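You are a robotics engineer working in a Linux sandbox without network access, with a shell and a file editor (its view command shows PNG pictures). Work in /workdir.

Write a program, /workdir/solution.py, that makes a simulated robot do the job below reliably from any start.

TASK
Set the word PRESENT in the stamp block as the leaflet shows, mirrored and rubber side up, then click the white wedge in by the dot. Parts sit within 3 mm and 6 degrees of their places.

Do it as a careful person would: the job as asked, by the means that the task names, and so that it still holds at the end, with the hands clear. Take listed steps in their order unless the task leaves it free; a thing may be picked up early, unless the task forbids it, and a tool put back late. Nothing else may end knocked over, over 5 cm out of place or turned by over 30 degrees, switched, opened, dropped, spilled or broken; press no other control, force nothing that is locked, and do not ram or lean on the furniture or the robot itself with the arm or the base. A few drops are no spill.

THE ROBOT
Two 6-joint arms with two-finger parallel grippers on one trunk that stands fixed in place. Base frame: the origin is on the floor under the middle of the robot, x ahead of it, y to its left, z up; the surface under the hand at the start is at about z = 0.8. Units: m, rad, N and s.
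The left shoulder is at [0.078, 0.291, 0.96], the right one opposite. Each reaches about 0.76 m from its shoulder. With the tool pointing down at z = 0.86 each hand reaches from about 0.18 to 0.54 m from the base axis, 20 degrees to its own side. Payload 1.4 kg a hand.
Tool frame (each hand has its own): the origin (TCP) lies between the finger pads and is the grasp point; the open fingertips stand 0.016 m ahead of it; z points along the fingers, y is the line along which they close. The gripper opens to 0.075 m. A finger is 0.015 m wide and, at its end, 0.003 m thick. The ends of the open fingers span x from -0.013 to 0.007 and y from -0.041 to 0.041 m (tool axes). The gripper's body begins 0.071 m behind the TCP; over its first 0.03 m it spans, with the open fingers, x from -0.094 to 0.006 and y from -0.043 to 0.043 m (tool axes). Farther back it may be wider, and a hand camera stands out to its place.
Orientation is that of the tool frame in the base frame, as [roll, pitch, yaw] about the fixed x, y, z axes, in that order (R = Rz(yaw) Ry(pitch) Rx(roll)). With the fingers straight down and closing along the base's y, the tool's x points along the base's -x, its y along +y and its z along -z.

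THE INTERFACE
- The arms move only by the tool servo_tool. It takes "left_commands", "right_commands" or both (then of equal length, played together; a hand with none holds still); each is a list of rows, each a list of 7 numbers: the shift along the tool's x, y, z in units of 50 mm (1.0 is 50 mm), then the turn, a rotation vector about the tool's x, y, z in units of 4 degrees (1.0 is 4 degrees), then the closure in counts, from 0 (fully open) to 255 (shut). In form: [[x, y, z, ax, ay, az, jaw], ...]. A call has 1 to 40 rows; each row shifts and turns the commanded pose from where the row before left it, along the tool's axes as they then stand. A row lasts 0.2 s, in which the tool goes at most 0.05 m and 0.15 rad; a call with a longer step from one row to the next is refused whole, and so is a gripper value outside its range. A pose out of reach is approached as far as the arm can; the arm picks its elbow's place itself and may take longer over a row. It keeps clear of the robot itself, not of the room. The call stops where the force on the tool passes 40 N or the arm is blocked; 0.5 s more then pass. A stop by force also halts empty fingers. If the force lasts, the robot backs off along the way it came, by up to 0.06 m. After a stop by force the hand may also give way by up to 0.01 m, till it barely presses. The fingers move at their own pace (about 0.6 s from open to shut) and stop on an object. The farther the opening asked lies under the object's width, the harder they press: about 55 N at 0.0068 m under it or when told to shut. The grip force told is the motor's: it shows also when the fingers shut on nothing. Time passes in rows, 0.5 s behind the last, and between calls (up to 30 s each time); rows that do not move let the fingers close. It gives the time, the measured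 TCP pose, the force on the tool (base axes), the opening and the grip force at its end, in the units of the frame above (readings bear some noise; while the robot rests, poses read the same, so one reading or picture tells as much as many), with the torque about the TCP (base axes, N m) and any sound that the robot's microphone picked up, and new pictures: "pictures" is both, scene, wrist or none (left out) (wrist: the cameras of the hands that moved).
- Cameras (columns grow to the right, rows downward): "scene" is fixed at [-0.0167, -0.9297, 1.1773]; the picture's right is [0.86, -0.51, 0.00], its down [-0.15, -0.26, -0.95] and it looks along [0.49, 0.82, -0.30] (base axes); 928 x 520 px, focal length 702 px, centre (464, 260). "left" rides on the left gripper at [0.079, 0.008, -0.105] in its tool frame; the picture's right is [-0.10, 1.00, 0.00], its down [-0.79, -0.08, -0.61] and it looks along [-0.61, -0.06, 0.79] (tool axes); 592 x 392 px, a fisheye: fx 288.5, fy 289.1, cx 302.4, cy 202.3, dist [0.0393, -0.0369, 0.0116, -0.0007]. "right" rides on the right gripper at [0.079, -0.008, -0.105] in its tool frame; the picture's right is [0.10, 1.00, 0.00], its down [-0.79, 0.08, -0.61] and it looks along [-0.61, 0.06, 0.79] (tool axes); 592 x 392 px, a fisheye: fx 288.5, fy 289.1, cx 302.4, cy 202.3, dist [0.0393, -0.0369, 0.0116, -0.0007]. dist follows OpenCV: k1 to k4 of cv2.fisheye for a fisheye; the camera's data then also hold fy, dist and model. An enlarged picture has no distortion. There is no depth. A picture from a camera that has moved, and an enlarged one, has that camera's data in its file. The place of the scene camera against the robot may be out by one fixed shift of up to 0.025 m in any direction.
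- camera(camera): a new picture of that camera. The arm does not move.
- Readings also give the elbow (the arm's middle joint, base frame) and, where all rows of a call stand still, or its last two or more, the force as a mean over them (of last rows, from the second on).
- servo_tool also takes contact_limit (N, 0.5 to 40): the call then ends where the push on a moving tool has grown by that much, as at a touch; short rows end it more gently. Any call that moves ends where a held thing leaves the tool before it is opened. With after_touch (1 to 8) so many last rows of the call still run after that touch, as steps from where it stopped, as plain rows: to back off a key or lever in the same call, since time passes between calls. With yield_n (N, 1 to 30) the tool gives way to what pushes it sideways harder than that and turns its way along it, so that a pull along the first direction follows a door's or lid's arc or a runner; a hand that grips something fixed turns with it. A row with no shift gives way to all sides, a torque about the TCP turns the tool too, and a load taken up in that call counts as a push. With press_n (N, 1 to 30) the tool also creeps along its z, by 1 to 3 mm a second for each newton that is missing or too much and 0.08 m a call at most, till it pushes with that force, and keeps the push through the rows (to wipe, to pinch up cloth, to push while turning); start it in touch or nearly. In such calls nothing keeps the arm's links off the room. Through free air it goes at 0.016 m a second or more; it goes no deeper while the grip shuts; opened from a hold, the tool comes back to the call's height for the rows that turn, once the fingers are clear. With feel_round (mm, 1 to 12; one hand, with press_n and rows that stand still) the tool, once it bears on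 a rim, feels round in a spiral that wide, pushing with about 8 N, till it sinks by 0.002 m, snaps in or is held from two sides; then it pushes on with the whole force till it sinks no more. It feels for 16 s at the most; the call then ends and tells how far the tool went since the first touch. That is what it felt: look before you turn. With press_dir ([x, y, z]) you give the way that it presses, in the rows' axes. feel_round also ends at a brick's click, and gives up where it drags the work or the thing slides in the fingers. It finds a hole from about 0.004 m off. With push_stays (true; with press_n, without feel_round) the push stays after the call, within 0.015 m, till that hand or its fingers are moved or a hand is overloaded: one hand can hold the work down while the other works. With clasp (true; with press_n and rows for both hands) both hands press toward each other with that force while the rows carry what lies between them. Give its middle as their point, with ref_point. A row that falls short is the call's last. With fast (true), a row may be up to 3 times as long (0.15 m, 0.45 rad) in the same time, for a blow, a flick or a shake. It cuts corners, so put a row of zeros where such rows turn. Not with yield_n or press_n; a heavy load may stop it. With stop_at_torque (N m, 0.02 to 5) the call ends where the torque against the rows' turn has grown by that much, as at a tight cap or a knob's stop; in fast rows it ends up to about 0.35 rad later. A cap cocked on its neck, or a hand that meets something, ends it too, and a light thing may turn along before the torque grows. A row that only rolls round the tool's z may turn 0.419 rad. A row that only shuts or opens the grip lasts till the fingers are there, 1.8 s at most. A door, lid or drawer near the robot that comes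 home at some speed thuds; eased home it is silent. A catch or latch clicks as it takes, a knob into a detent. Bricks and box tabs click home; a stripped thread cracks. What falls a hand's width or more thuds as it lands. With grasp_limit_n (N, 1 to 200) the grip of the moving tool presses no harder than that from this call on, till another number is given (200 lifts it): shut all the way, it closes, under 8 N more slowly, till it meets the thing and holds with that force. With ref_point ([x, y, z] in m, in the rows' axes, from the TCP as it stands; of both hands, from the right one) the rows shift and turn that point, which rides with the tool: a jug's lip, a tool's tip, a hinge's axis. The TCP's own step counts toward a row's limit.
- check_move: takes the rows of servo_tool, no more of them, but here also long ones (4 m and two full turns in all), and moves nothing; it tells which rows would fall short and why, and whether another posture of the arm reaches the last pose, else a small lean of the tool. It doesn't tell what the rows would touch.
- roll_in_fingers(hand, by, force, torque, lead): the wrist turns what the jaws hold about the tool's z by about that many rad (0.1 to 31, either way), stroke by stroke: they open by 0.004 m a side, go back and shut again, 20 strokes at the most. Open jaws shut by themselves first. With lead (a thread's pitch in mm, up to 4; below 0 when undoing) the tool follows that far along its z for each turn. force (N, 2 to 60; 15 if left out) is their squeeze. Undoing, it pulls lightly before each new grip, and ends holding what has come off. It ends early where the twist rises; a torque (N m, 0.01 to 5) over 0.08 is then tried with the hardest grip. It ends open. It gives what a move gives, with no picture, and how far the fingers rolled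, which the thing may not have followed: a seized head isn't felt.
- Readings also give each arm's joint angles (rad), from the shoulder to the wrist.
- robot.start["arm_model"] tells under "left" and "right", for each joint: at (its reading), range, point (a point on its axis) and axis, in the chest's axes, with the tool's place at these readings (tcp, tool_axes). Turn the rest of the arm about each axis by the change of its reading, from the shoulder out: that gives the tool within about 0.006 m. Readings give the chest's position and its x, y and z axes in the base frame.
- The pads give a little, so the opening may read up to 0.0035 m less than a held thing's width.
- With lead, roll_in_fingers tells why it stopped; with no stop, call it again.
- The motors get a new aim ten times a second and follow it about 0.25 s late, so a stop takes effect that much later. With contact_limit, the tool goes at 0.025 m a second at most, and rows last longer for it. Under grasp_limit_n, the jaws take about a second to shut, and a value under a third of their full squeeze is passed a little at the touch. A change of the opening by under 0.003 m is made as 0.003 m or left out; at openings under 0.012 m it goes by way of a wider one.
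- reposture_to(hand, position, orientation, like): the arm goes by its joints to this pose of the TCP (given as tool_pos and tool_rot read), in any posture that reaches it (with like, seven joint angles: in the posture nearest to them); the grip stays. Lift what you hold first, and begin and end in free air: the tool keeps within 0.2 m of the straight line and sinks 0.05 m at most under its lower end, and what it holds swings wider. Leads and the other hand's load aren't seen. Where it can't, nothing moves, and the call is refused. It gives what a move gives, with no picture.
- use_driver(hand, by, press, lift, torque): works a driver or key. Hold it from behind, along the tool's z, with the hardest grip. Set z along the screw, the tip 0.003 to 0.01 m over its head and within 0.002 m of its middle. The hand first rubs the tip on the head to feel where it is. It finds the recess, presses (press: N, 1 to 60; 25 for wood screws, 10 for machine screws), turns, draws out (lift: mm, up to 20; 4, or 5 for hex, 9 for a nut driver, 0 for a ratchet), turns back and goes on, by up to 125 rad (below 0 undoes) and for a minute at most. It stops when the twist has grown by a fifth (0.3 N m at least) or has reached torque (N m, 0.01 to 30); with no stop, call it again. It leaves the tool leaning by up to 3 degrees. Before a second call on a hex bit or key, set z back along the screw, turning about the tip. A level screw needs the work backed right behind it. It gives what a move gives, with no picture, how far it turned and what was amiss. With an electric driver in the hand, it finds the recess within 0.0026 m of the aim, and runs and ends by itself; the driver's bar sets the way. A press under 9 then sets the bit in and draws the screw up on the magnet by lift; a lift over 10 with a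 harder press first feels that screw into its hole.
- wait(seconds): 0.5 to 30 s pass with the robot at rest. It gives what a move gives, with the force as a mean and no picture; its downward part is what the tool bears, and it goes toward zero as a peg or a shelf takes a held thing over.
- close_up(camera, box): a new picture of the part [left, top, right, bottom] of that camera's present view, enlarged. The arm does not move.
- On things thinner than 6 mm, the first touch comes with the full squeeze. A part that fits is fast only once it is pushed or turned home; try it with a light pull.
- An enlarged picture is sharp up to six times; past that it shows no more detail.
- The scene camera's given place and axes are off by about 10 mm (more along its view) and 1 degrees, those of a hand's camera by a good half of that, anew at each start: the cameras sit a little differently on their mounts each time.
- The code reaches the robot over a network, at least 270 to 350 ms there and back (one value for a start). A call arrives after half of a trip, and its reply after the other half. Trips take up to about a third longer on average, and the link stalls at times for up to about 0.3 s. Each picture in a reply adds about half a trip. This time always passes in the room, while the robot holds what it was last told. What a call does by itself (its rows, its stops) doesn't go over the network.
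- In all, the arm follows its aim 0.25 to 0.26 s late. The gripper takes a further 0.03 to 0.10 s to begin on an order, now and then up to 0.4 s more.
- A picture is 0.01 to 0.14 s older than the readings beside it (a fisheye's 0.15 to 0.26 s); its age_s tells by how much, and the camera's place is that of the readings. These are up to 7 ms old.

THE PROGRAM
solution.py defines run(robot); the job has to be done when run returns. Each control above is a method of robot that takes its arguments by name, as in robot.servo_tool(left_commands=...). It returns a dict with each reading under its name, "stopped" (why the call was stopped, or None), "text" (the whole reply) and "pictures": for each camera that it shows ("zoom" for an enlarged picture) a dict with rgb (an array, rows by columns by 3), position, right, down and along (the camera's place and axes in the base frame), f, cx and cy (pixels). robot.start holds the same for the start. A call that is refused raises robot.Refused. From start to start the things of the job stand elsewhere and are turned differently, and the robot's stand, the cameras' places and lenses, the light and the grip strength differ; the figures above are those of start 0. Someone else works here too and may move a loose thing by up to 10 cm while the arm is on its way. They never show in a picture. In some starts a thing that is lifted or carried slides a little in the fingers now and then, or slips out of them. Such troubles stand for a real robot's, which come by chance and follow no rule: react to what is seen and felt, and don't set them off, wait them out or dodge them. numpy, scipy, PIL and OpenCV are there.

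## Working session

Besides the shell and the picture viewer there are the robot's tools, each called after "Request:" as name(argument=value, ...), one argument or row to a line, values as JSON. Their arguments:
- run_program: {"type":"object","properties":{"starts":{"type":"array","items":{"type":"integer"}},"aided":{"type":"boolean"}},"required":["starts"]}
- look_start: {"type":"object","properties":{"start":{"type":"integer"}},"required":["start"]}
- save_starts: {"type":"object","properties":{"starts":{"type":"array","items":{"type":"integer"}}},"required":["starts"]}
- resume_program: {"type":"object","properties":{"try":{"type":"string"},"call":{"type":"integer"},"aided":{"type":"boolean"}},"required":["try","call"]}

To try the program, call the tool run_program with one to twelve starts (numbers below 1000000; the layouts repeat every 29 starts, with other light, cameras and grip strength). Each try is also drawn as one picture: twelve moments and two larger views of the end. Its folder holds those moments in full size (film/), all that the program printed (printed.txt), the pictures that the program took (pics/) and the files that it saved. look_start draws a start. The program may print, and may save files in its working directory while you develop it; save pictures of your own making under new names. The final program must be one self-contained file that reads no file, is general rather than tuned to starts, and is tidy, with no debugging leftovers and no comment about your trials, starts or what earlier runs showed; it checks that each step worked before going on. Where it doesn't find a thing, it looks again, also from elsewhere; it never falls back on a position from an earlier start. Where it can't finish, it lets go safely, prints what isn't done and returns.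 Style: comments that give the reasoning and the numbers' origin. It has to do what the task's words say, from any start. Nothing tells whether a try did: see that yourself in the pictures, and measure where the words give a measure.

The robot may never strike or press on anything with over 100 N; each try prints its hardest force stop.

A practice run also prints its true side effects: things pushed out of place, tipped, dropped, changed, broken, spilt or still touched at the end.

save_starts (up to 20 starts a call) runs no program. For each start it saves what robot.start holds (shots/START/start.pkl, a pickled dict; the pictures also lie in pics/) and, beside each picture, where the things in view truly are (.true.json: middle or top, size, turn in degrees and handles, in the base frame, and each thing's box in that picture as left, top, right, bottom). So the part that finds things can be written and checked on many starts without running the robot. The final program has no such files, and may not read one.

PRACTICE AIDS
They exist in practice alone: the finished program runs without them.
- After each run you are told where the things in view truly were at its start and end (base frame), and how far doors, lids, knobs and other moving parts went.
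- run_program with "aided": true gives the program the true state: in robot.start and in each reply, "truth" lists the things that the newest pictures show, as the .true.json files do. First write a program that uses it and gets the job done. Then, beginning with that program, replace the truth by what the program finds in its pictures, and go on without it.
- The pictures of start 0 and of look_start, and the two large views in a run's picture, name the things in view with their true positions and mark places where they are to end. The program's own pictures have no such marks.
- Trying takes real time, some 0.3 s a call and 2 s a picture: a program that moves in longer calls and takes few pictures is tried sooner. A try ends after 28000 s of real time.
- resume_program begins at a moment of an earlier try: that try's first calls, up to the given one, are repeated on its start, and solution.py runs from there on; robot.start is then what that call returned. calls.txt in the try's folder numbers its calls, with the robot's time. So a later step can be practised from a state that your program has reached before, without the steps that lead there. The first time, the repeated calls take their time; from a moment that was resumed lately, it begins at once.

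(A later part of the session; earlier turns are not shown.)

```bash
cd /workdir && cat src/0_head.py src/1_arm.py src/2_things.py
```

```text
"""Set PRESENT in the stamp block, mirrored and rubber side up, and click the wedge in.

The arms' readings are off by millimetres and degrees, so all fine work is judged in the hand
cameras. Each picture is fitted to the block and its board, which tells where that hand truly is.
Parts are found by colour and outline. A part that lies on its side, or that no hand can bring to
the slot the right way round, is first set down elsewhere on the board and taken anew.

Unless a comment says otherwise, places are in metres in the block's frame: origin in the middle
of its top, x away from the robot, y along the slot away from the dot, z up. A pose is a 4 x 4
matrix, and most helpers also take stacks of them.
"""
from functools import cached_property
from itertools import product

import cv2
import numpy as np
from scipy import sparse
from scipy.spatial import ConvexHull
from scipy.spatial.transform import Rotation

rad = np.radians
norm = np.linalg.norm
UP = np.array([0.0, 0.0, 1.0])


# ---------------------------------------------------------------------------------------------
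# Geometry
# ---------------------------------------------------------------------------------------------

def rot(axis, angle):
    """Rotation about the x, y or z axis (0, 1, 2)."""
    angle = np.asarray(angle, float)
    i, j = (axis + 1) % 3, (axis + 2) % 3
    R = np.zeros(angle.shape + (3, 3))
    R[..., axis, axis] = 1
    R[..., i, i] = R[..., j, j] = np.cos(angle)
    R[..., j, i], R[..., i, j] = np.sin(angle), -np.sin(angle)
    return R


def pose(R=np.eye(3), p=(0, 0, 0)):
    R, p = np.asarray(R, float), np.asarray(p, float)
    T = np.zeros(np.broadcast_shapes(R.shape[:-2], p.shape[:-1]) + (4, 4))
    T[..., :3, :3], T[..., :3, 3], T[..., 3, 3] = R, p, 1
    return T


def inv(T):
    R = np.swapaxes(T[..., :3, :3], -1, -2)
    return pose(R, -(R @ T[..., :3, 3:])[..., 0])


def apply(T, points):
    return np.asarray(points) @ np.swapaxes(T[..., :3, :3], -1, -2) + T[..., None, :3, 3]


def twist(v):
    """The pose of a shift and a rotation vector, given as six numbers."""
    v = np.array(v, float)
    return pose(Rotation.from_rotvec(v[..., 3:]).as_matrix(), v[..., :3])


def untwist(T):
    return np.concatenate([T[..., :3, 3], Rotation.from_matrix(T[..., :3, :3]).as_rotvec()], -1)


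def unit(v):
    return v / (norm(v, axis=-1, keepdims=True) + 1e-12)


def ramp(value, low, high):
    """0 at low, 1 at high."""
    return np.clip((value - low) / (high - low), 0, 1)


def grid(xs, ys, zs):
    return np.stack(np.meshgrid(xs, ys, zs, indexing="ij"), -1).reshape(-1, 3).astype(float)


def rectangle(half_x, half_y, z, x=0.0):
    """Corners of a level rectangle, anticlockwise from above."""
    return np.array([[x + a * half_x, b * half_y, z] for a, b in ((-1, -1), (1, -1), (1, 1), (-1, 1))])


def segment(a, b, step):
    """Evenly spaced points on an edge, each with the edge's direction: rows of six numbers."""
    a, b = np.asarray(a, float), np.asarray(b, float)
    n = max(1, round(norm(b - a) / step))
    return np.hstack([a + (np.arange(n)[:, None] + 0.5) / n * (b - a), np.tile(unit(b - a), (n, 1))])


def outline(corners, step):
    return np.vstack([segment(a, b, step) for a, b in zip(corners, np.roll(corners, -1, 0))])


def solid(corners):
    """The planes (outward normal, offset) that bound the convex hull of the corners."""
    planes = ConvexHull(corners).equations
    return planes[np.unique(planes.round(5) + 0.0, axis=0, return_index=True)[1]]


def hidden(eye, points, solids, skin=-2e-4):
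    """Which points the solids, thickened by skin, hide from the eye."""
    result = np.zeros(len(points), bool)
    for planes in solids:
        a = planes[:, :3] @ eye + planes[:, 3] - skin
        b = points @ planes[:, :3].T + planes[:, 3] - skin
        t = a / np.where(np.abs(a - b) < 1e-12, -1e-12, a - b)
        result |= np.where(a > b, t, 0).max(1) < np.where(a > b, 1, t).min(1).clip(None, 1)
    return result


def carried(T, solids):
    return [planes @ inv(T) for planes in solids]
# ---------------------------------------------------------------------------------------------
# The arm's kinematics (base frame), from robot.start["arm_model"]
# ---------------------------------------------------------------------------------------------

SIDES = {"left": 1, "right": -1}
# Joints: base, shoulder, elbow, wrist pitch, wrist yaw, roll. The elbow is kept 0.4 rad short of
# straight, where small shifts of the tool would need large turns.
JOINT_LOW = np.array([-2.583, -1.536, 0.4, -1.536, -1.536, -2.059])
JOINT_HIGH = np.array([2.583, 2.059, 3.054, 1.536, 1.536, 2.059])
SHOULDER, UPPER_ARM, FOREARM, WRIST = 0.02, 0.264, (0.245, 0.06), 0.074
FLANGE_TO_TCP = np.array([0.0439, 0, 0.1663])
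FORWARD = rot(1, np.pi / 2)
DOWN = rot(1, np.pi)


def arm_base(side):
    return np.array([0.06, 0.3 * SIDES[side], 0.96])


def links(side, q):
    """The poses behind each of the six joints, and last that of the tool."""
    q = np.asarray(q, float)
    steps = [pose(rot(2, q[..., 0]), arm_base(side)),
             pose(rot(1, q[..., 1]), (SHOULDER, 0, 0)),
             pose(rot(1, q[..., 2] - np.pi / 2), (0, 0, UPPER_ARM)),
             pose(rot(1, q[..., 3]), (FOREARM[0], 0, FOREARM[1])),
             pose(rot(2, q[..., 4]), (WRIST, 0, 0)),
             pose(FORWARD @ rot(2, q[..., 5])),
             pose(p=FLANGE_TO_TCP)]
    chain = steps[:1]
    for step in steps[1:]:
        chain.append(chain[-1] @ step)
    return chain


def fk(side, q):
    return links(side, q)[-1]


def ik(side, T):
    """Joint angles for a tool pose, elbow up. Out of reach, the elbow lies beyond its range."""
    R = T[..., :3, :3]
    wrist = T[..., :3, 3] - R @ FLANGE_TO_TCP - arm_base(side)
    base = np.arctan2(wrist[..., 1], wrist[..., 0])
    along = (rot(2, -base) @ R)[..., 2]
    yaw = np.arcsin(np.clip(along[..., 1], -1, 1))
    pitch = np.arctan2(-along[..., 2], along[..., 0])
    out = np.hypot(wrist[..., 0], wrist[..., 1]) - SHOULDER - WRIST * np.cos(pitch)
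    high = wrist[..., 2] + WRIST * np.sin(pitch)
    span = np.hypot(out, high)
    cosine = (UPPER_ARM ** 2 + span ** 2 - np.hypot(*FOREARM) ** 2) / (2 * UPPER_ARM * span)
    upper = np.arctan2(high, out) + np.arccos(np.clip(cosine, -1, 1))
    fore = (np.arctan2(FOREARM[1], FOREARM[0])
            - np.arctan2(high - UPPER_ARM * np.sin(upper), out - UPPER_ARM * np.cos(upper)))
    rest = np.swapaxes(rot(2, base) @ rot(1, pitch) @ rot(2, yaw) @ FORWARD, -1, -2) @ R
    return np.stack([base, np.pi / 2 - upper, np.where(np.abs(cosine) < 1, fore + upper, 0),
                     pitch - fore, yaw, np.arctan2(rest[..., 1, 0], rest[..., 0, 0])], -1)


def joint_room(q):
    """How far the tightest joint is from its limit."""
    return np.minimum(q - JOINT_LOW, JOINT_HIGH - q).min(-1)


def attitude(yaw, tilt):
    """Fingers down, turned by yaw and leaning by tilt toward the camera's side (degrees)."""
    return rot(2, rad(yaw)) @ rot(1, -rad(tilt)) @ DOWN


def nominal_mount(side):
    """The hand camera in the tool frame, as the robot's description gives it."""
    s = SIDES[side]
    right, along = np.array([-0.0976 * s, 0.9952, 0]), np.array([-0.6092, -0.0597 * s, 0.7908])
    R = Rotation.from_matrix(np.c_[right, np.cross(along, right), along]).as_matrix()
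    return pose(R, (0.0792, 0.0078 * s, -0.1047))
# ---------------------------------------------------------------------------------------------
# The things, as measured in close-ups
# ---------------------------------------------------------------------------------------------

BLOCK_X, BLOCK_Y = 0.025, 0.0875                  # half sizes
SLOT_X, SLOT_Y, SLOT_Z = 0.0116, 0.0686, -0.009   # half sizes, and the floor
BOARD_MID, BOARD_X, BOARD_Y, BOARD_Z = -0.03, 0.105, 0.23, -0.024
TABLE_Z = -0.033
DOT_Y, DOT_RADIUS = -0.078, 0.0052
CLEAT_X, CLEAT_Y, CLEAT_Z = 0.033, 0.096, -0.016  # the cleats round the block's corners
PART_Y = 0.011                                    # every part is 22 mm across the slot

# Colour as hue (degrees) and saturation in the plane of View.chroma.
COLOURS = {"orange": (62, 1.36), "blue": (250, 0.82), "red": (31, 1.17), "green": (137, 0.74),
           "yellow": (80, 1.42), "teal": (202, 0.69), "pink": (11, 0.69), "purple": (316, 0.51)}
BOARD_CHROMA = np.array([0.095, 0.247])

# The rubber letters seen from above, hence mirrored: loops of x, y in tenths of a millimetre.
GLYPHS = {
    "T": ["-67,85 67,85 67,55 17,55 17,-85 -17,-85 -17,55 -67,55"],
    "N": ["-84,85 -48,85 -48,-25 54,85 84,85 84,-85 48,-85 48,25 -54,-85 -84,-85"],
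    "E": ["-56,85 59,85 59,-85 -59,-85 -59,-55 18,-55 18,-15 -54,-15 -54,15 18,15 18,55 -56,55"],
    "S": ["-9,86 -32,80 -46,71 -46,34 -21,50 -6,55 12,51 17,41 10,29 -26,7 -45,-10 -54,-38 -48,-59 "
          "-34,-75 -18,-83 4,-86 30,-80 52,-66 52,-24 31,-43 8,-54 -10,-51 -17,-38 -10,-25 28,-1 "
          "45,14 54,40 50,58 34,76 16,83"],
    "R": ["72,85 4,85 -13,78 -26,67 -35,51 -36,26 -31,11 -14,-6 -74,-85 -30,-85 6,-34 20,-21 36,-19 "
          "36,-85 72,-85", "36,53 36,16 20,16 6,22 1,34 5,46 18,53"],
    "P": ["62,85 -8,85 -27,82 -43,75 -55,63 -63,45 -62,17 -54,2 -41,-9 -22,-15 24,-18 24,-85 62,-85",
          "22,52 22,16 -7,16 -17,20 -23,33 -18,47 -4,52"],
}

# The leaflet's order, from the slot's far end to the dot: letter, colour, width.
WORD = [("T", "orange", 0.018), ("N", "blue", 0.021), ("E", "red", 0.016), ("S", "green", 0.015),
        ("E", "red", 0.016), ("R", "yellow", 0.019), ("P", "teal", 0.017), ("wedge", None, 0.014)]
SPARES = [("L", "pink", 0.014), ("A", "purple", 0.020)]


def ground(points):
    """Height of the table, the board, the cleats or the block under the points."""
    x, y = np.abs(points[..., 0]), np.abs(points[..., 1])
    z = np.where((np.abs(points[..., 0] - BOARD_MID) < BOARD_X) & (y < BOARD_Y), BOARD_Z, TABLE_Z)
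    z = np.where((x < CLEAT_X) & (y < CLEAT_Y) & (y > SLOT_Y) & (x > 0.008), CLEAT_Z, z)
    z = np.where((x < BLOCK_X) & (y < BLOCK_Y), 0.0, z)
    # The slot counts as a little larger, or a part seen slightly off in it would be put on its rim.
    return np.where((x < SLOT_X + 0.0012) & (y < SLOT_Y + 0.002), SLOT_Z, z)


class Fixture:
    """The edges of the block and its board, against which every picture is placed."""

    def __init__(self):
        turn = np.arange(16) * np.pi / 8
        dot = np.c_[DOT_RADIUS * np.cos(turn), DOT_Y + DOT_RADIUS * np.sin(turn), np.full(16, 0.0008)]
        groups = {"rim": outline(rectangle(BLOCK_X, BLOCK_Y, 0), 0.003),
                  "foot": outline(rectangle(BLOCK_X, BLOCK_Y, BOARD_Z + 0.001), 0.004),
                  "slot": outline(rectangle(SLOT_X, SLOT_Y, 0), 0.003),
                  "floor": outline(rectangle(SLOT_X, SLOT_Y, SLOT_Z), 0.005),
                  "dot": outline(dot, 0.01),
                  "board": outline(rectangle(BOARD_X, BOARD_Y, BOARD_Z, BOARD_MID), 0.008),
                  "board foot": outline(rectangle(BOARD_X, BOARD_Y, TABLE_Z + 0.0018, BOARD_MID), 0.012)}
        self.edges = np.vstack(list(groups.values()))
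        self.names = np.concatenate([[name] * len(edges) for name, edges in groups.items()])
        self.short = np.abs(self.edges[:, 3]) > 0.5             # those across the slot
        self.solids = [solid(grid((BOARD_MID - BOARD_X, BOARD_MID + BOARD_X), (-BOARD_Y, BOARD_Y),
                                  (TABLE_Z, BOARD_Z)))]
        for s in (1, -1):
            self.solids += [solid(grid((s * SLOT_X, s * BLOCK_X), (-BLOCK_Y, BLOCK_Y), (BOARD_Z, 0))),
                            solid(grid((-BLOCK_X, BLOCK_X), (s * SLOT_Y, s * BLOCK_Y), (BOARD_Z, 0)))]
            self.solids += [solid(grid((s * 0.008, s * CLEAT_X), (t * SLOT_Y, t * CLEAT_Y), (BOARD_Z, CLEAT_Z)))
                            for t in (1, -1)]


FIXTURE = Fixture()
BODY, OUTSIDE, PLATE, RUBBER = range(4)           # what a spot of a picture may show
CORNER, PLATE_FOOT, LETTER_FOOT, LETTER_TOP = range(4)             # kinds of edges
BODY_TOP, PLATE_TOP = 0.0088, 0.0105              # of a stamp, from its middle


class Part:
    """A stamp or the wedge. Its frame: x along its width, y up the letter, z to the rubber side."""

    def __init__(self, name, colour, width):
        self.name, self.colour = name, colour
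        self.pose = None                          # where it was last seen; None once it is lifted
        self.lost = True                          # it is neither there nor in a hand
        self.detail = 0                           # pixels to the millimetre in the picture that gave the pose
        self.seated = False
        self.symmetric = name in ("N", "wedge")   # alike after a half turn about z
        a, b = width / 2, PART_Y
        if colour:    # a body with a chamfered foot, then a pale plate, then the rubber letter
            c, top, taper, inset = 0.012, BODY_TOP, 0.0012, 0.0012
        else:         # the wedge tapers on all sides toward its foot
            c, top, taper, inset = 0.010, 0.010, 0.005, 0.003
        self.half = np.array([a, b, c])
        rings = [rectangle(a - inset, b - inset, -c), rectangle(a, b, taper - c), rectangle(a, b, top)]
        plate = [rectangle(a - 0.001, b - 0.001, z) for z in (BODY_TOP, PLATE_TOP)] * bool(colour)
        self.pieces = [solid(np.vstack(piece)) for piece in (rings, plate) if piece]
        self.solid = solid(np.vstack(rings + plate))
        loops = [np.array([pair.split(",") for pair in loop.split()], np.float32) * 1e-4
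                 for loop in GLYPHS.get(name, [])]

        # Points on its edges, each with its kind and the normals of the two faces that meet there.
        edges = [outline(ring, 0.002) for ring in rings]
        edges += [segment(p, q, 0.002) for low, high in zip(rings, rings[1:]) for p, q in zip(low, high)]
        edges, body = np.vstack(edges), self.pieces[0]
        self.skin = np.vstack([edges[:, :3], rectangle(a * 0.6, b * 0.7, c)])
        groups = [(edges, CORNER, body[np.argsort(-(edges[:, :3] @ body[:, :3].T + body[:, 3]))[:, :2], :3])]
        raised = [(ring, PLATE_FOOT) for ring in plate[:1]]
        for k, loop in enumerate(loops):          # anticlockwise, but a hole clockwise
            loop = loop if (cv2.contourArea(loop * 1e3, True) > 0) == (k == 0) else loop[::-1]
            raised += [(np.c_[loop, np.full(len(loop), z)], kind) for z, kind in ((PLATE_TOP, LETTER_FOOT), (c, LETTER_TOP))]
        for ring, kind in raised:
            edges = outline(ring, 0.002)
            groups.append((edges, kind, np.stack(np.broadcast_arrays(np.cross(edges[:, 3:], UP), UP), 1)))
        self.edges = np.vstack([edges for edges, _, _ in groups])
        self.kinds = np.concatenate([[kind] * len(edges) for edges, kind, _ in groups])
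        self.faces = np.vstack([faces for _, _, faces in groups])

        # Spots on its faces: place, normal and what they show.
        spread = np.linspace(-0.75, 0.75, 4)
        heights = (top + taper - c) / 2 + spread * (top - taper + c) / 2
        spots = [(grid(spread * (a - inset), spread * (b - inset), [-c]), -UP, BODY)]
        for s in (1, -1):
            spots += [(grid([s * a], spread * b, heights), (s, 0, 0), BODY),
                      (grid(spread * a, [s * b], heights), (0, s, 0), BODY)]
            if colour:
                spots += [(grid([s * (a - 0.001)], spread * b, [0.0098]), (s, 0, 0), PLATE),
                          (grid(spread * a, [s * (b - 0.001)], [0.0098]), (0, s, 0), PLATE)]
        if not colour:
            spots.append((grid(spread * a, spread * b, [top]), UP, BODY))
        if loops:
            points = grid(np.linspace(0.0018 - a, a - 0.0018, 9), np.linspace(0.0018 - b, b - 0.0018, 12), [0])
            inside = np.array([[cv2.pointPolygonTest(loop * 1e3, (x * 1e3, y * 1e3), True) for loop in loops]
                               for x, y, _ in points])             # in mm
            inside = (inside * ([1] + [-1] * (len(loops) - 1))).min(1)
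            spots += [(points[inside > 0.3] + c * UP, UP, RUBBER), (points[inside < -0.5] + 0.011 * UP, UP, PLATE)]
        self.spots = np.vstack([points for points, _, _ in spots])
        self.normals = np.vstack([np.tile(normal, (len(points), 1)) for points, normal, _ in spots])
        self.shows = np.concatenate([[shows] * len(points) for points, _, shows in spots])

    def settled(self, T):
        """The pose raised or lowered until the part rests on what is under it."""
        points = apply(T, self.skin * 0.999)
        T = T.copy()
        T[..., 2, 3] += (ground(points) - points[..., 2]).max(-1)
        return T


def finger_solids(opening):
    """The gripper as far as it shows in its own camera (tool frame)."""
    # Sections of a finger: z, front x, back x, thickness.
    sections = [(0.016, 0.006, -0.006, 0.003), (-0.012, 0.007, -0.027, 0.008), (-0.062, 0.008, -0.07, 0.027)]
    solids = [solid(grid((-0.094, 0.008), (-0.06, 0.06), (-0.1, -0.058)))]
    for s, pair in product((1, -1), zip(sections, sections[1:])):
        solids.append(solid([[x, s * y, z] for z, front, back, thick in pair for x in (front, back)
                             for y in (opening / 2, opening / 2 + thick)]))
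    return solids
```

```bash
cd /workdir && cat src/3_view.py src/4_find.py
```

```text
# ---------------------------------------------------------------------------------------------
# Pictures
# ---------------------------------------------------------------------------------------------

NUDGES = twist(np.eye(6) * 1e-5)


def sample(image, pixels):
    """The image between its pixels, at places given in an array of any shape."""
    flat = np.asarray(pixels, np.float32).reshape(-1, 2)
    sheet = np.resize(flat, (len(flat) // 1024 + 1, 1024, 2))      # remap wants a 2-D table
    values = cv2.remap(image, sheet, None, cv2.INTER_LINEAR, borderMode=cv2.BORDER_REPLICATE)
    channels = image.shape[2:]
    return values.reshape((-1,) + channels)[:len(flat)].reshape(pixels.shape[:-1] + channels)


def blur(image, sigma):
    return cv2.GaussianBlur(image, (0, 0), sigma)


class View:
    """A picture of a hand camera, with the camera's pose and the fingers that stand in it."""

    def __init__(self, picture, camera_pose, fingers):
        self.rgb = picture["rgb"].astype(np.float32)
        self.focal = np.array([picture["f"], picture.get("fy", picture["f"])])
        self.centre = np.array([picture["cx"], picture["cy"]])
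        self.dist = picture["dist"] if picture.get("model") == "fisheye" else None
        self.pose = camera_pose
        self.fingers = fingers                    # solids in the camera's frame
        self.placed = False                       # whether the block and board in it bear that pose out
        self.board_colour = np.array([160.0, 145.0, 118.0])        # until balance() has measured it

    @property
    def eye(self):
        return self.pose[:3, 3]

    @cached_property
    def tone(self):
        """The root of the brightness, in which the grain is about as strong in shade as in light."""
        return np.sqrt(blur(self.rgb, max(0.6, self.focal[0] / 1100)) + 4)

    @cached_property
    def grain(self):
        """The steepness of the tone where the picture shows no edge."""
        return np.median(norm(self.tone[2::3, ::3] - self.tone[:-2:3, ::3], axis=-1)) / 2 + 0.004

    def bend(self, angle):
        """The distance from the picture's centre, in focal lengths, of a ray at this angle."""
        if self.dist is None:
            return np.tan(np.minimum(angle, 1.5))
        return angle * (1 + angle ** 2 * np.polyval(self.dist[::-1], angle ** 2))

    def pixels(self, points):
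        local = (points - self.eye) @ self.pose[:3, :3]
        off_axis = np.hypot(local[..., :1], local[..., 1:2]) + 1e-12
        return local[..., :2] / off_axis * self.bend(np.arctan2(off_axis, local[..., 2:])) * self.focal + self.centre

    def sees(self, points, solids=()):
        """Which points lie in the picture, behind neither the fingers nor the given solids."""
        pixels = self.pixels(points)
        ok = ((pixels > 4) & (pixels < np.array(self.rgb.shape[1::-1]) - 5)).all(-1)
        if self.dist is not None:
            ok &= norm(pixels - self.centre, axis=-1) < 296         # the fisheye's corners are black
        ok &= ~hidden(self.eye, points, carried(self.pose, self.fingers), skin=0.002)
        return ok & ~hidden(self.eye, points, solids)

    def scale(self, point):
        """Pixels to the millimetre at that point."""
        return self.focal[0] / norm(point - self.eye) / 1000

    def balance(self):
        """Measures the board's colour, against which all others are judged."""
        points = grid(np.linspace(-0.13, 0.07, 21), np.linspace(-0.22, 0.22, 45), [BOARD_Z])
        points = points[self.sees(points, FIXTURE.solids)]
        if len(points) > 20:
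            self.board_colour = np.median(sample(self.rgb, self.pixels(points)), 0)

    def chroma(self, rgb):
        """Log ratios red/green and yellow/blue, zero on grey, and log brightness against the board."""
        logs = np.log((rgb + 6) / (self.board_colour + 6))
        return logs @ np.array([[1, 0.5], [-1, 0.5], [0, -1]]) + BOARD_CHROMA, logs.mean(-1)

    def likeness(self, rgb, colour):
        """How far each pixel looks like a part's body, like anything else, like plate, like rubber."""
        chroma, brightness = self.chroma(rgb)
        saturation = norm(chroma, axis=-1)
        if colour is None:
            # The wedge is paler than the board, though its shaded sides take on the board's tint.
            body = np.maximum(ramp(saturation, 0.22, 0.14), ramp(saturation, 0.45, 0.35) * ramp(brightness, -0.15, -0.3))
            body *= ramp(brightness, -1.3, -0.9)
        else:
            hue, full = COLOURS[colour]
            along = chroma @ [np.cos(rad(hue)), np.sin(rad(hue))]
            across = np.abs(chroma @ [-np.sin(rad(hue)), np.cos(rad(hue))])
            body = ramp(along / full, 0.4, 0.65) * ramp(across, 0.26, 0.14)
        dull = ramp(saturation, 0.6, 0.4)
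        return np.stack([body, 1 - body, dull * ramp(brightness, -0.9, -0.4), dull * ramp(brightness, -0.5, -0.9)])

    def edge_normals(self, T, edges):
        """Where the edges of a thing at pose T show, and the picture's direction across them."""
        pixels = self.pixels(apply(T, edges[:, :3]))
        along = unit(self.pixels(apply(T, edges[:, :3] + 1e-4 * edges[:, 3:])) - pixels)
        return pixels, along[:, ::-1] * [1, -1]

    def edge_slopes(self, T, edges, pixels, normals):
        """How those edges move across themselves as the thing shifts and turns in its own frame."""
        return np.einsum("kij,ij->ik", self.pixels(apply(T @ NUDGES, edges[:, :3])) - pixels, normals) * 1e5


def profiles(image, pixels, normals, offsets, length=1.5):
    """The image along each normal, averaged over a short piece of the edge."""
    along = normals[:, ::-1] * [1, -1]
    places = pixels[:, None] + normals[:, None] * offsets[:, None]
    return np.mean([sample(image, places + along[:, None] * t) for t in np.linspace(-length, length, 5)], 0)


def nearest_peak(response, offsets, spread):
    """Place and height of each row's strongest peak, near ones being preferred."""
    rows = np.arange(len(response))
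    before, middle, after = response[:, :-2], response[:, 1:-1], response[:, 2:]
    peaks = np.where((middle >= before) & (middle >= after), middle, 0)
    k = (peaks * np.exp(-0.5 * (offsets[1:-1] / spread) ** 2)).argmax(1)
    a, b, c = before[rows, k], middle[rows, k], after[rows, k]
    between = np.clip(0.5 * (a - c) / np.minimum(a - 2 * b + c, -1e-9), -0.5, 0.5)
    return offsets[k + 1] + between * (offsets[1] - offsets[0]), peaks[rows, k]


def find_edges(view, pixels, normals, reach, length=1.5):
    """The offset (pixels) and steepness (tone to the pixel) of the edge within reach of each place."""
    step = max(0.5, reach / 12)
    offsets = np.arange(-np.ceil(reach / step) - 2, np.ceil(reach / step) + 3) * step
    tones = profiles(view.tone, pixels, normals, offsets, length)
    return nearest_peak(norm(tones[:, 2:] - tones[:, :-2], axis=-1) / (2 * step), offsets[1:-1], 0.7 * reach)


def robust_step(slopes, offsets, weights, scale, prior, pull):
    """Least squares that drop offsets far beyond scale; prior (information) draws the step to pull."""
    step = np.zeros(len(prior))
    for slack in (4, 2, 1, 1, 1):
        w = weights / (1 + ((offsets - slopes @ step) / (scale * slack)) ** 2) ** 2 / scale ** 2
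        information = slopes.T @ (slopes * w[:, None]) + prior
        step = np.linalg.solve(information, slopes.T @ (w * offsets) + prior @ pull)
    return step, information


def firmness(spread, axes=np.eye(3)):
    """The information of a shift and a turn that are known to these spreads along the given axes."""
    both = np.kron(np.eye(2), axes)
    return both @ np.diag(1 / np.asarray(spread) ** 2) @ both.T
# ---------------------------------------------------------------------------------------------
# Finding a part's pose
# ---------------------------------------------------------------------------------------------

def resting_turns(leaning):
    """Orientations 15 degrees apart: flat on each face and, if leaning, also resting on an edge."""
    tilts = rad(np.arange(0, 360, 15 if leaning else 90))
    turns = np.concatenate([rot(0, tilts), rot(1, tilts), rot(1, np.pi / 2) @ rot(2, tilts)])
    turns = turns[np.unique(turns[:, 2].round(3) + 0.0, axis=0, return_index=True)[1]]
    return (rot(2, rad(np.arange(0, 360, 15)))[:, None] @ turns).reshape(-1, 3, 3)


def lean(T):
    """The angle by which a part is off resting flat on a face."""
    return np.arccos(np.abs(T[..., 2, :3]).max(-1).clip(0, 1))


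def flattened(T):
    """The pose turned the shortest way until a face is level."""
    axis = np.abs(T[2, :3]).argmax()
    up = T[:3, axis] * np.sign(T[2, axis])
    turn = Rotation.from_rotvec(unit(np.cross(up, UP)) * lean(T)).as_matrix()
    return pose(turn @ T[:3, :3], T[:3, 3])


def by_a_step(point, radius):
    """Whether a part within radius (mm) of the point could lean on a step of the ground."""
    span = np.linspace(-1, 1, 5) * (radius + 14) / 1000
    return np.ptp(ground(point + grid(span, span, [0]))) > 0


def facing(part, eyes):
    """For eyes in the part's frame: which edges show, which of them border it, and how squarely
    each spot is seen."""
    turned = np.einsum("...ei,efi->...ef", unit(eyes[..., None, :] - part.edges[:, :3]), part.faces) > 0.05
    one, both = turned[..., 0] != turned[..., 1], turned.all(-1)
    shown = np.select([part.kinds == CORNER, part.kinds == LETTER_TOP], [one | both, one & turned[..., 1]], both)
    square = np.einsum("...si,si->...s", unit(eyes[..., None, :] - part.spots), part.normals).clip(0)
    return shown, one & (part.kinds == CORNER), square


def feature_maps(view, part, axes, distance, half, solids):
    """A square of the picture, as a camera with these axes would show it at a pixel to the
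    millimetre: four maps of likeness, then eight of straight sharp edges, one for each direction."""
    span = (np.arange(6 * half + 3) - 3 * half - 1) / 3000          # worked out three times finer
    points = view.eye + np.stack(np.broadcast_arrays(span, span[:, None], distance), -1) @ axes.T
    pixels = view.pixels(points)
    tone = sample(view.tone, pixels)
    size = (2 * half + 1,) * 2
    maps = [cv2.resize(m, size, interpolation=cv2.INTER_AREA) for m in view.likeness(tone ** 2 - 4, part.colour)]
    dx, dy = (cv2.Sobel(tone, -1, *order, scale=1 / 8) for order in ((1, 0), (0, 1)))
    for angle in np.arange(8) * np.pi / 8:
        c, s = np.cos(angle), np.sin(angle)
        y, x = np.mgrid[-6:7, -6:7]
        line = np.exp(-0.5 * ((x * c + y * s) / 0.6) ** 2 - 0.5 * ((y * c - x * s) / 3) ** 2)
        line = (line / line.sum()).astype(np.float32)
        across = norm(cv2.filter2D(dy * np.float32(c) - dx * np.float32(s), -1, line.T[::-1]), axis=-1)
        along = cv2.filter2D(norm(dx * np.float32(c) + dy * np.float32(s), axis=-1), -1, line.T[::-1])
        sharp = (across - blur(across, 4)).clip(0)                  # leaves out soft shadows
        maps.append(blur(cv2.dilate(sharp / (sharp + along + 0.02), np.ones((3, 3))), 1.5)[1::3, 1::3])
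    maps = np.array(maps, np.float32)
    seen = view.sees(points[1::3, 1::3].reshape(-1, 3), solids).reshape(size)
    return np.where(seen, maps, np.float32([0.5] * 4 + [0.2] * 8)[:, None, None])


def rough_poses(view, part, turns, near, radius, solids=()):
    """Slides the part in each orientation over the picture as a template, within radius (mm) of a
    point. Gives each one's best score and pose; how far off it is, this cannot tell."""
    ahead = unit(near - view.eye)
    right = unit(np.cross(ahead, view.pose[:3, 1]))
    axes, distance = np.c_[right, np.cross(ahead, right), ahead], norm(near - view.eye)
    half = radius + 24                             # no part reaches 24 mm from its middle
    maps = feature_maps(view, part, axes, distance, half, solids)

    def project(points):
        local = points @ np.swapaxes(turns, 1, 2) @ axes
        return local[..., :2] * 1000 * distance / (distance + local[..., 2:])

    shown, border, square = facing(part, (view.eye - near) @ turns)
    places = project(part.edges[:, :3])
    along = project(part.edges[:, :3] + 1e-4 * part.edges[:, 3:]) - places
    direction = np.round(np.arctan2(along[..., 1], along[..., 0]) * 8 / np.pi).astype(int) % 8
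    length = shown * norm(along, axis=-1)
    terms = [(places, 4 + direction, length / length.sum(1, keepdims=True)),
             (project(part.spots), part.shows, square / square.sum(1, keepdims=True) * (1 if part.colour else 0.3))]
    if part.colour:
        terms.append((places + 2 * unit(places), OUTSIDE, 0.6 * border / border.sum(1, keepdims=True)))
    side = 2 * half + 1
    cells = np.hstack([(kind * side + half + at[..., 1].round()) * side + half + at[..., 0].round()
                       for at, kind, _ in terms]).astype(int)
    weights = np.hstack([weight for _, _, weight in terms])
    rows, columns = np.nonzero(weights)
    used, which = np.unique(cells[rows, columns], return_inverse=True)
    templates = sparse.csr_matrix((weights[rows, columns].astype(np.float32), (rows, which)))
    shifts = np.array([s for s in product(range(-radius, radius + 1), repeat=2) if np.hypot(*s) <= radius])
    scores = templates @ maps.ravel()[used[:, None] + shifts @ [1, side]]
    rays = np.c_[shifts[scores.argmax(1)] / 1000, np.full(len(turns), distance)] @ axes.T
    return scores.max(1), pose(turns, view.eye + rays)


def difference(part, A, B):
    """How far the part's corners lie apart between two poses."""
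    corners = grid((-1, 1), (-1, 1), (-1, 1)) * part.half
    twins = [corners, corners * [-1, -1, 1]][:1 + part.symmetric]
    return min(norm(apply(A, corners) - apply(B, twin), axis=-1).max() for twin in twins)


def shown_edges(view, part, T, solids):
    """The indices of the part's edge points that the view shows, and which of them border it."""
    eye = apply(inv(T), [view.eye])[0]
    shown, border, _ = facing(part, eye)
    shown &= ~hidden(eye, part.edges[:, :3], part.pieces)
    shown[shown] = view.sees(apply(T, part.edges[shown, :3]), solids)
    return np.flatnonzero(shown), border[shown]


def match_edges(view, part, T, solids, reach):
    """Looks within reach (mm) of each shown edge point for an edge with the right colours on its
    two sides. Gives the offsets (mm), their slopes, how clear each find is and how much it counts."""
    shown, border = shown_edges(view, part, T, solids)
    edges, kinds, (wall, floor) = part.edges[shown], part.kinds[shown], np.swapaxes(part.faces[shown], 0, 1)
    scale = view.scale(T[:3, 3])
    pixels, normals = view.edge_normals(T, edges)
    # The normals are to point away from the body's colour, or away from the dark letter.
    inward = np.where((kinds == PLATE_FOOT)[:, None], wall - floor, np.where((kinds == LETTER_FOOT)[:, None], floor - wall, -wall - floor))
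    normals *= -np.sign(((view.pixels(apply(T, edges[:, :3] + 1e-4 * inward)) - pixels) * normals).sum(1))[:, None]

    reach, beside = max(1.5, reach * scale), max(1.5, 0.5 * scale)              # pixels
    step = max(0.5, reach / 14)
    side = int(np.ceil(beside / step))
    count = int(np.ceil(reach / step)) + 1
    offsets = np.arange(-count - side, count + side + 1) * step
    tones = profiles(view.tone, pixels, normals, offsets, 0.6 * scale)
    steepness = norm(np.gradient(tones, step, axis=1), axis=-1)[:, side:-side]
    body, light = view.likeness(tones ** 2 - 4, part.colour)[BODY], np.log(tones.mean(-1))
    inner, outer = body[:, :-2 * side], body[:, 2 * side:]
    crease, letter = ((kinds == CORNER) & ~border)[:, None], (kinds >= LETTER_FOOT)[:, None]
    # White paper looks like the wedge, so what lies beyond its outline matters less.
    right = np.where(crease, inner * outer, inner * (1 - (0.85 if part.colour else 0.5) * outer))
    right = np.where(letter, (1 - inner) * ramp(light[:, 2 * side:] - light[:, :-2 * side], 0, 0.12), right)
    offset, height = nearest_peak(steepness * (0.03 + right), offsets[side:-side], 0.7 * reach)
    at = np.arange(len(offset)), np.round(offset / step).astype(int).clip(-count, count) + count
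    clarity = ramp(steepness[at] / view.grain, 1.5, 5) * ramp(right[at], 0.05, 0.5)
    # Light may fall alike on the two faces of a crease.
    worth = np.where(crease[:, 0], 0.4, 1) * min(1, scale / 3)
    return offset / scale, view.edge_slopes(T, edges, pixels, normals) / scale, clarity, worth


def fit_part(views, part, T, rule, prior, solids, reaches=(2.5, 1.5, 1.0, 0.7)):
    """The pose near T whose edges fit the pictures, drawn by prior to the pose that rule(T) gives."""
    for reach in reaches:
        offsets, slopes, clarity, worth = map(np.concatenate, zip(*(match_edges(view, part, T, solids, reach) for view in views)))
        R, aim = T[:3, :3], rule(T)
        slopes = (slopes.reshape(-1, 2, 3) @ R.T).reshape(-1, 6)
        pull = untwist(pose(aim[:3, :3] @ R.T, aim[:3, 3] - T[:3, 3]))
        step, _ = robust_step(slopes, offsets, 0.3 * clarity * worth, reach / 3, prior, pull)
        T = pose(twist(step)[:3, :3] @ R, T[:3, 3] + step[:3])
    return T


def fit_resting(views, part, T, solids):
    """Refines the pose of a part that lies on the ground, flat or leaning as it is in T."""
    if lean(T) > 0.05:
        T = fit_part(views, part, T, part.settled, firmness((0.01, 0.01, 0.004, 0.2, 0.2, 0.3)), solids)
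    if lean(T) <= 0.05:
        T = fit_part(views, part, T, lambda A: part.settled(flattened(A)),
                     firmness((0.01, 0.01, 0.0005, 0.01, 0.01, 0.3)), solids)
    return T


def agreement(views, part, T, solids):
    """How well the pictures bear a pose out: the shares of its edges and of its colours found."""
    # Sums and weights. The weights start above zero, so a pose that explains more counts for more.
    edge_hits, colour_hits = [(0, 8)], [(0, 4)]
    for view in views:
        scale = view.scale(T[:3, 3])
        worth = min(1, scale / 3)
        offsets, _, clarity, counts = match_edges(view, part, T, solids, 1.0)
        edge_hits.append((clarity * ramp(np.abs(offsets) * min(1, scale / 2), 0.6, 0.25) @ counts, counts.sum()))
        _, border, square = facing(part, apply(inv(T), [view.eye])[0])
        points, shows, weights = apply(T, part.spots), part.shows, square
        if part.colour:
            rim = apply(T, part.edges[border, :3])
            ahead = unit(T[:3, 3] - view.eye)
            outward = rim - T[:3, 3]
            points = np.vstack([points, rim + 0.0015 * unit(outward - np.outer(outward @ ahead, ahead))])
            shows, weights = np.r_[shows, [OUTSIDE] * len(rim)], np.r_[weights, [0.5] * len(rim)]
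        weights = weights * view.sees(points, solids) * worth
        likeness = view.likeness(sample(view.rgb, view.pixels(points)), part.colour)
        colour_hits.append((likeness[shows, np.arange(len(points))] @ weights, weights.sum()))
    return np.array([np.divide(*np.sum(hits, 0)) for hits in (edge_hits, colour_hits)])


def merit(views, part, T, solids):
    """One score for a resting pose. Colour counts only as far as edges bear it out, for paper has
    the wedge's colour all over; and leaning is less likely than lying flat."""
    edges, colours = agreement(views, part, T, solids)
    return (edges + min(colours, edges + 0.25)) / 2 - 0.03 * (lean(T) > 0.1)


def locate(views, part, near, radius, solids):
    """Resting poses near a point that the first picture suggests, refined in all: (score, pose), best first."""
    leaning, eye = by_a_step(near, radius), views[0].eye
    scores, poses = rough_poses(views[0], part, resting_turns(leaning), near, radius)
    starts, found = [], []
    for T in poses[np.argsort(0.02 * (lean(poses) > 0.1) - scores)[:400]]:
        ray = T[:3, 3] - eye
        for _ in range(3):                         # along the line of sight, onto what it rests on
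            T[:3, 3] = eye + ray * (part.settled(T)[2, 3] - eye[2]) / ray[2]
        if all(difference(part, T, other) > 0.005 for other in starts):
            starts.append(T)
            T = fit_resting(views, part, T, solids)
            found.append((merit(views, part, T, solids), T))
            if len(found) == (16 if leaning else 7):
                break
    return sorted(found, key=lambda pair: -pair[0])


def locate_held(view, part, tool, held, solids):
    """How well a held part's edges fit and its pose in the tool frame, given where it was before."""
    def refine(start, spread, reaches):
        T = fit_part([view], part, start, lambda _: start, firmness(spread, tool[:3, :3]), solids, reaches)
        return agreement([view], part, T, solids)[0], inv(tool) @ T

    before = tool @ held
    stayed = refine(before, (0.0005, 0.0005, 0.0005, 0.01, 0.015, 0.01), (1.2, 0.7, 0.7))
    # Between flat pads it can only slide along them and turn about the line of closing.
    play = 0.02 if np.abs(held[1, :3]).max() > 0.97 else 0.15
    turns = (tool @ pose(rot(1, rad(np.arange(-60, 61, 6)))) @ held)[:, :3, :3]
    scores, poses = rough_poses(view, part, turns, before[:3, 3], 10, solids)
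    starts = [before, *poses[np.argsort(-scores)[:4]]]
    if stayed[0] < 0.7:                            # the block's colour can mislead the template
        aside = unit(np.cross(tool[:3, 1], view.eye - before[:3, 3]))
        starts += [pose(turns[k], before[:3, 3] + shift * aside) for k in (6, 8, 10, 12, 14) for shift in (-0.004, 0, 0.004)]
    slid = max((refine(T, (0.003, 0.001, 0.003, play, 0.1, play), (2, 1.5, 1, 0.7, 0.7)) for T in starts),
               key=lambda pair: pair[0])
    return slid if slid[0] > stayed[0] + 0.05 else stayed
```

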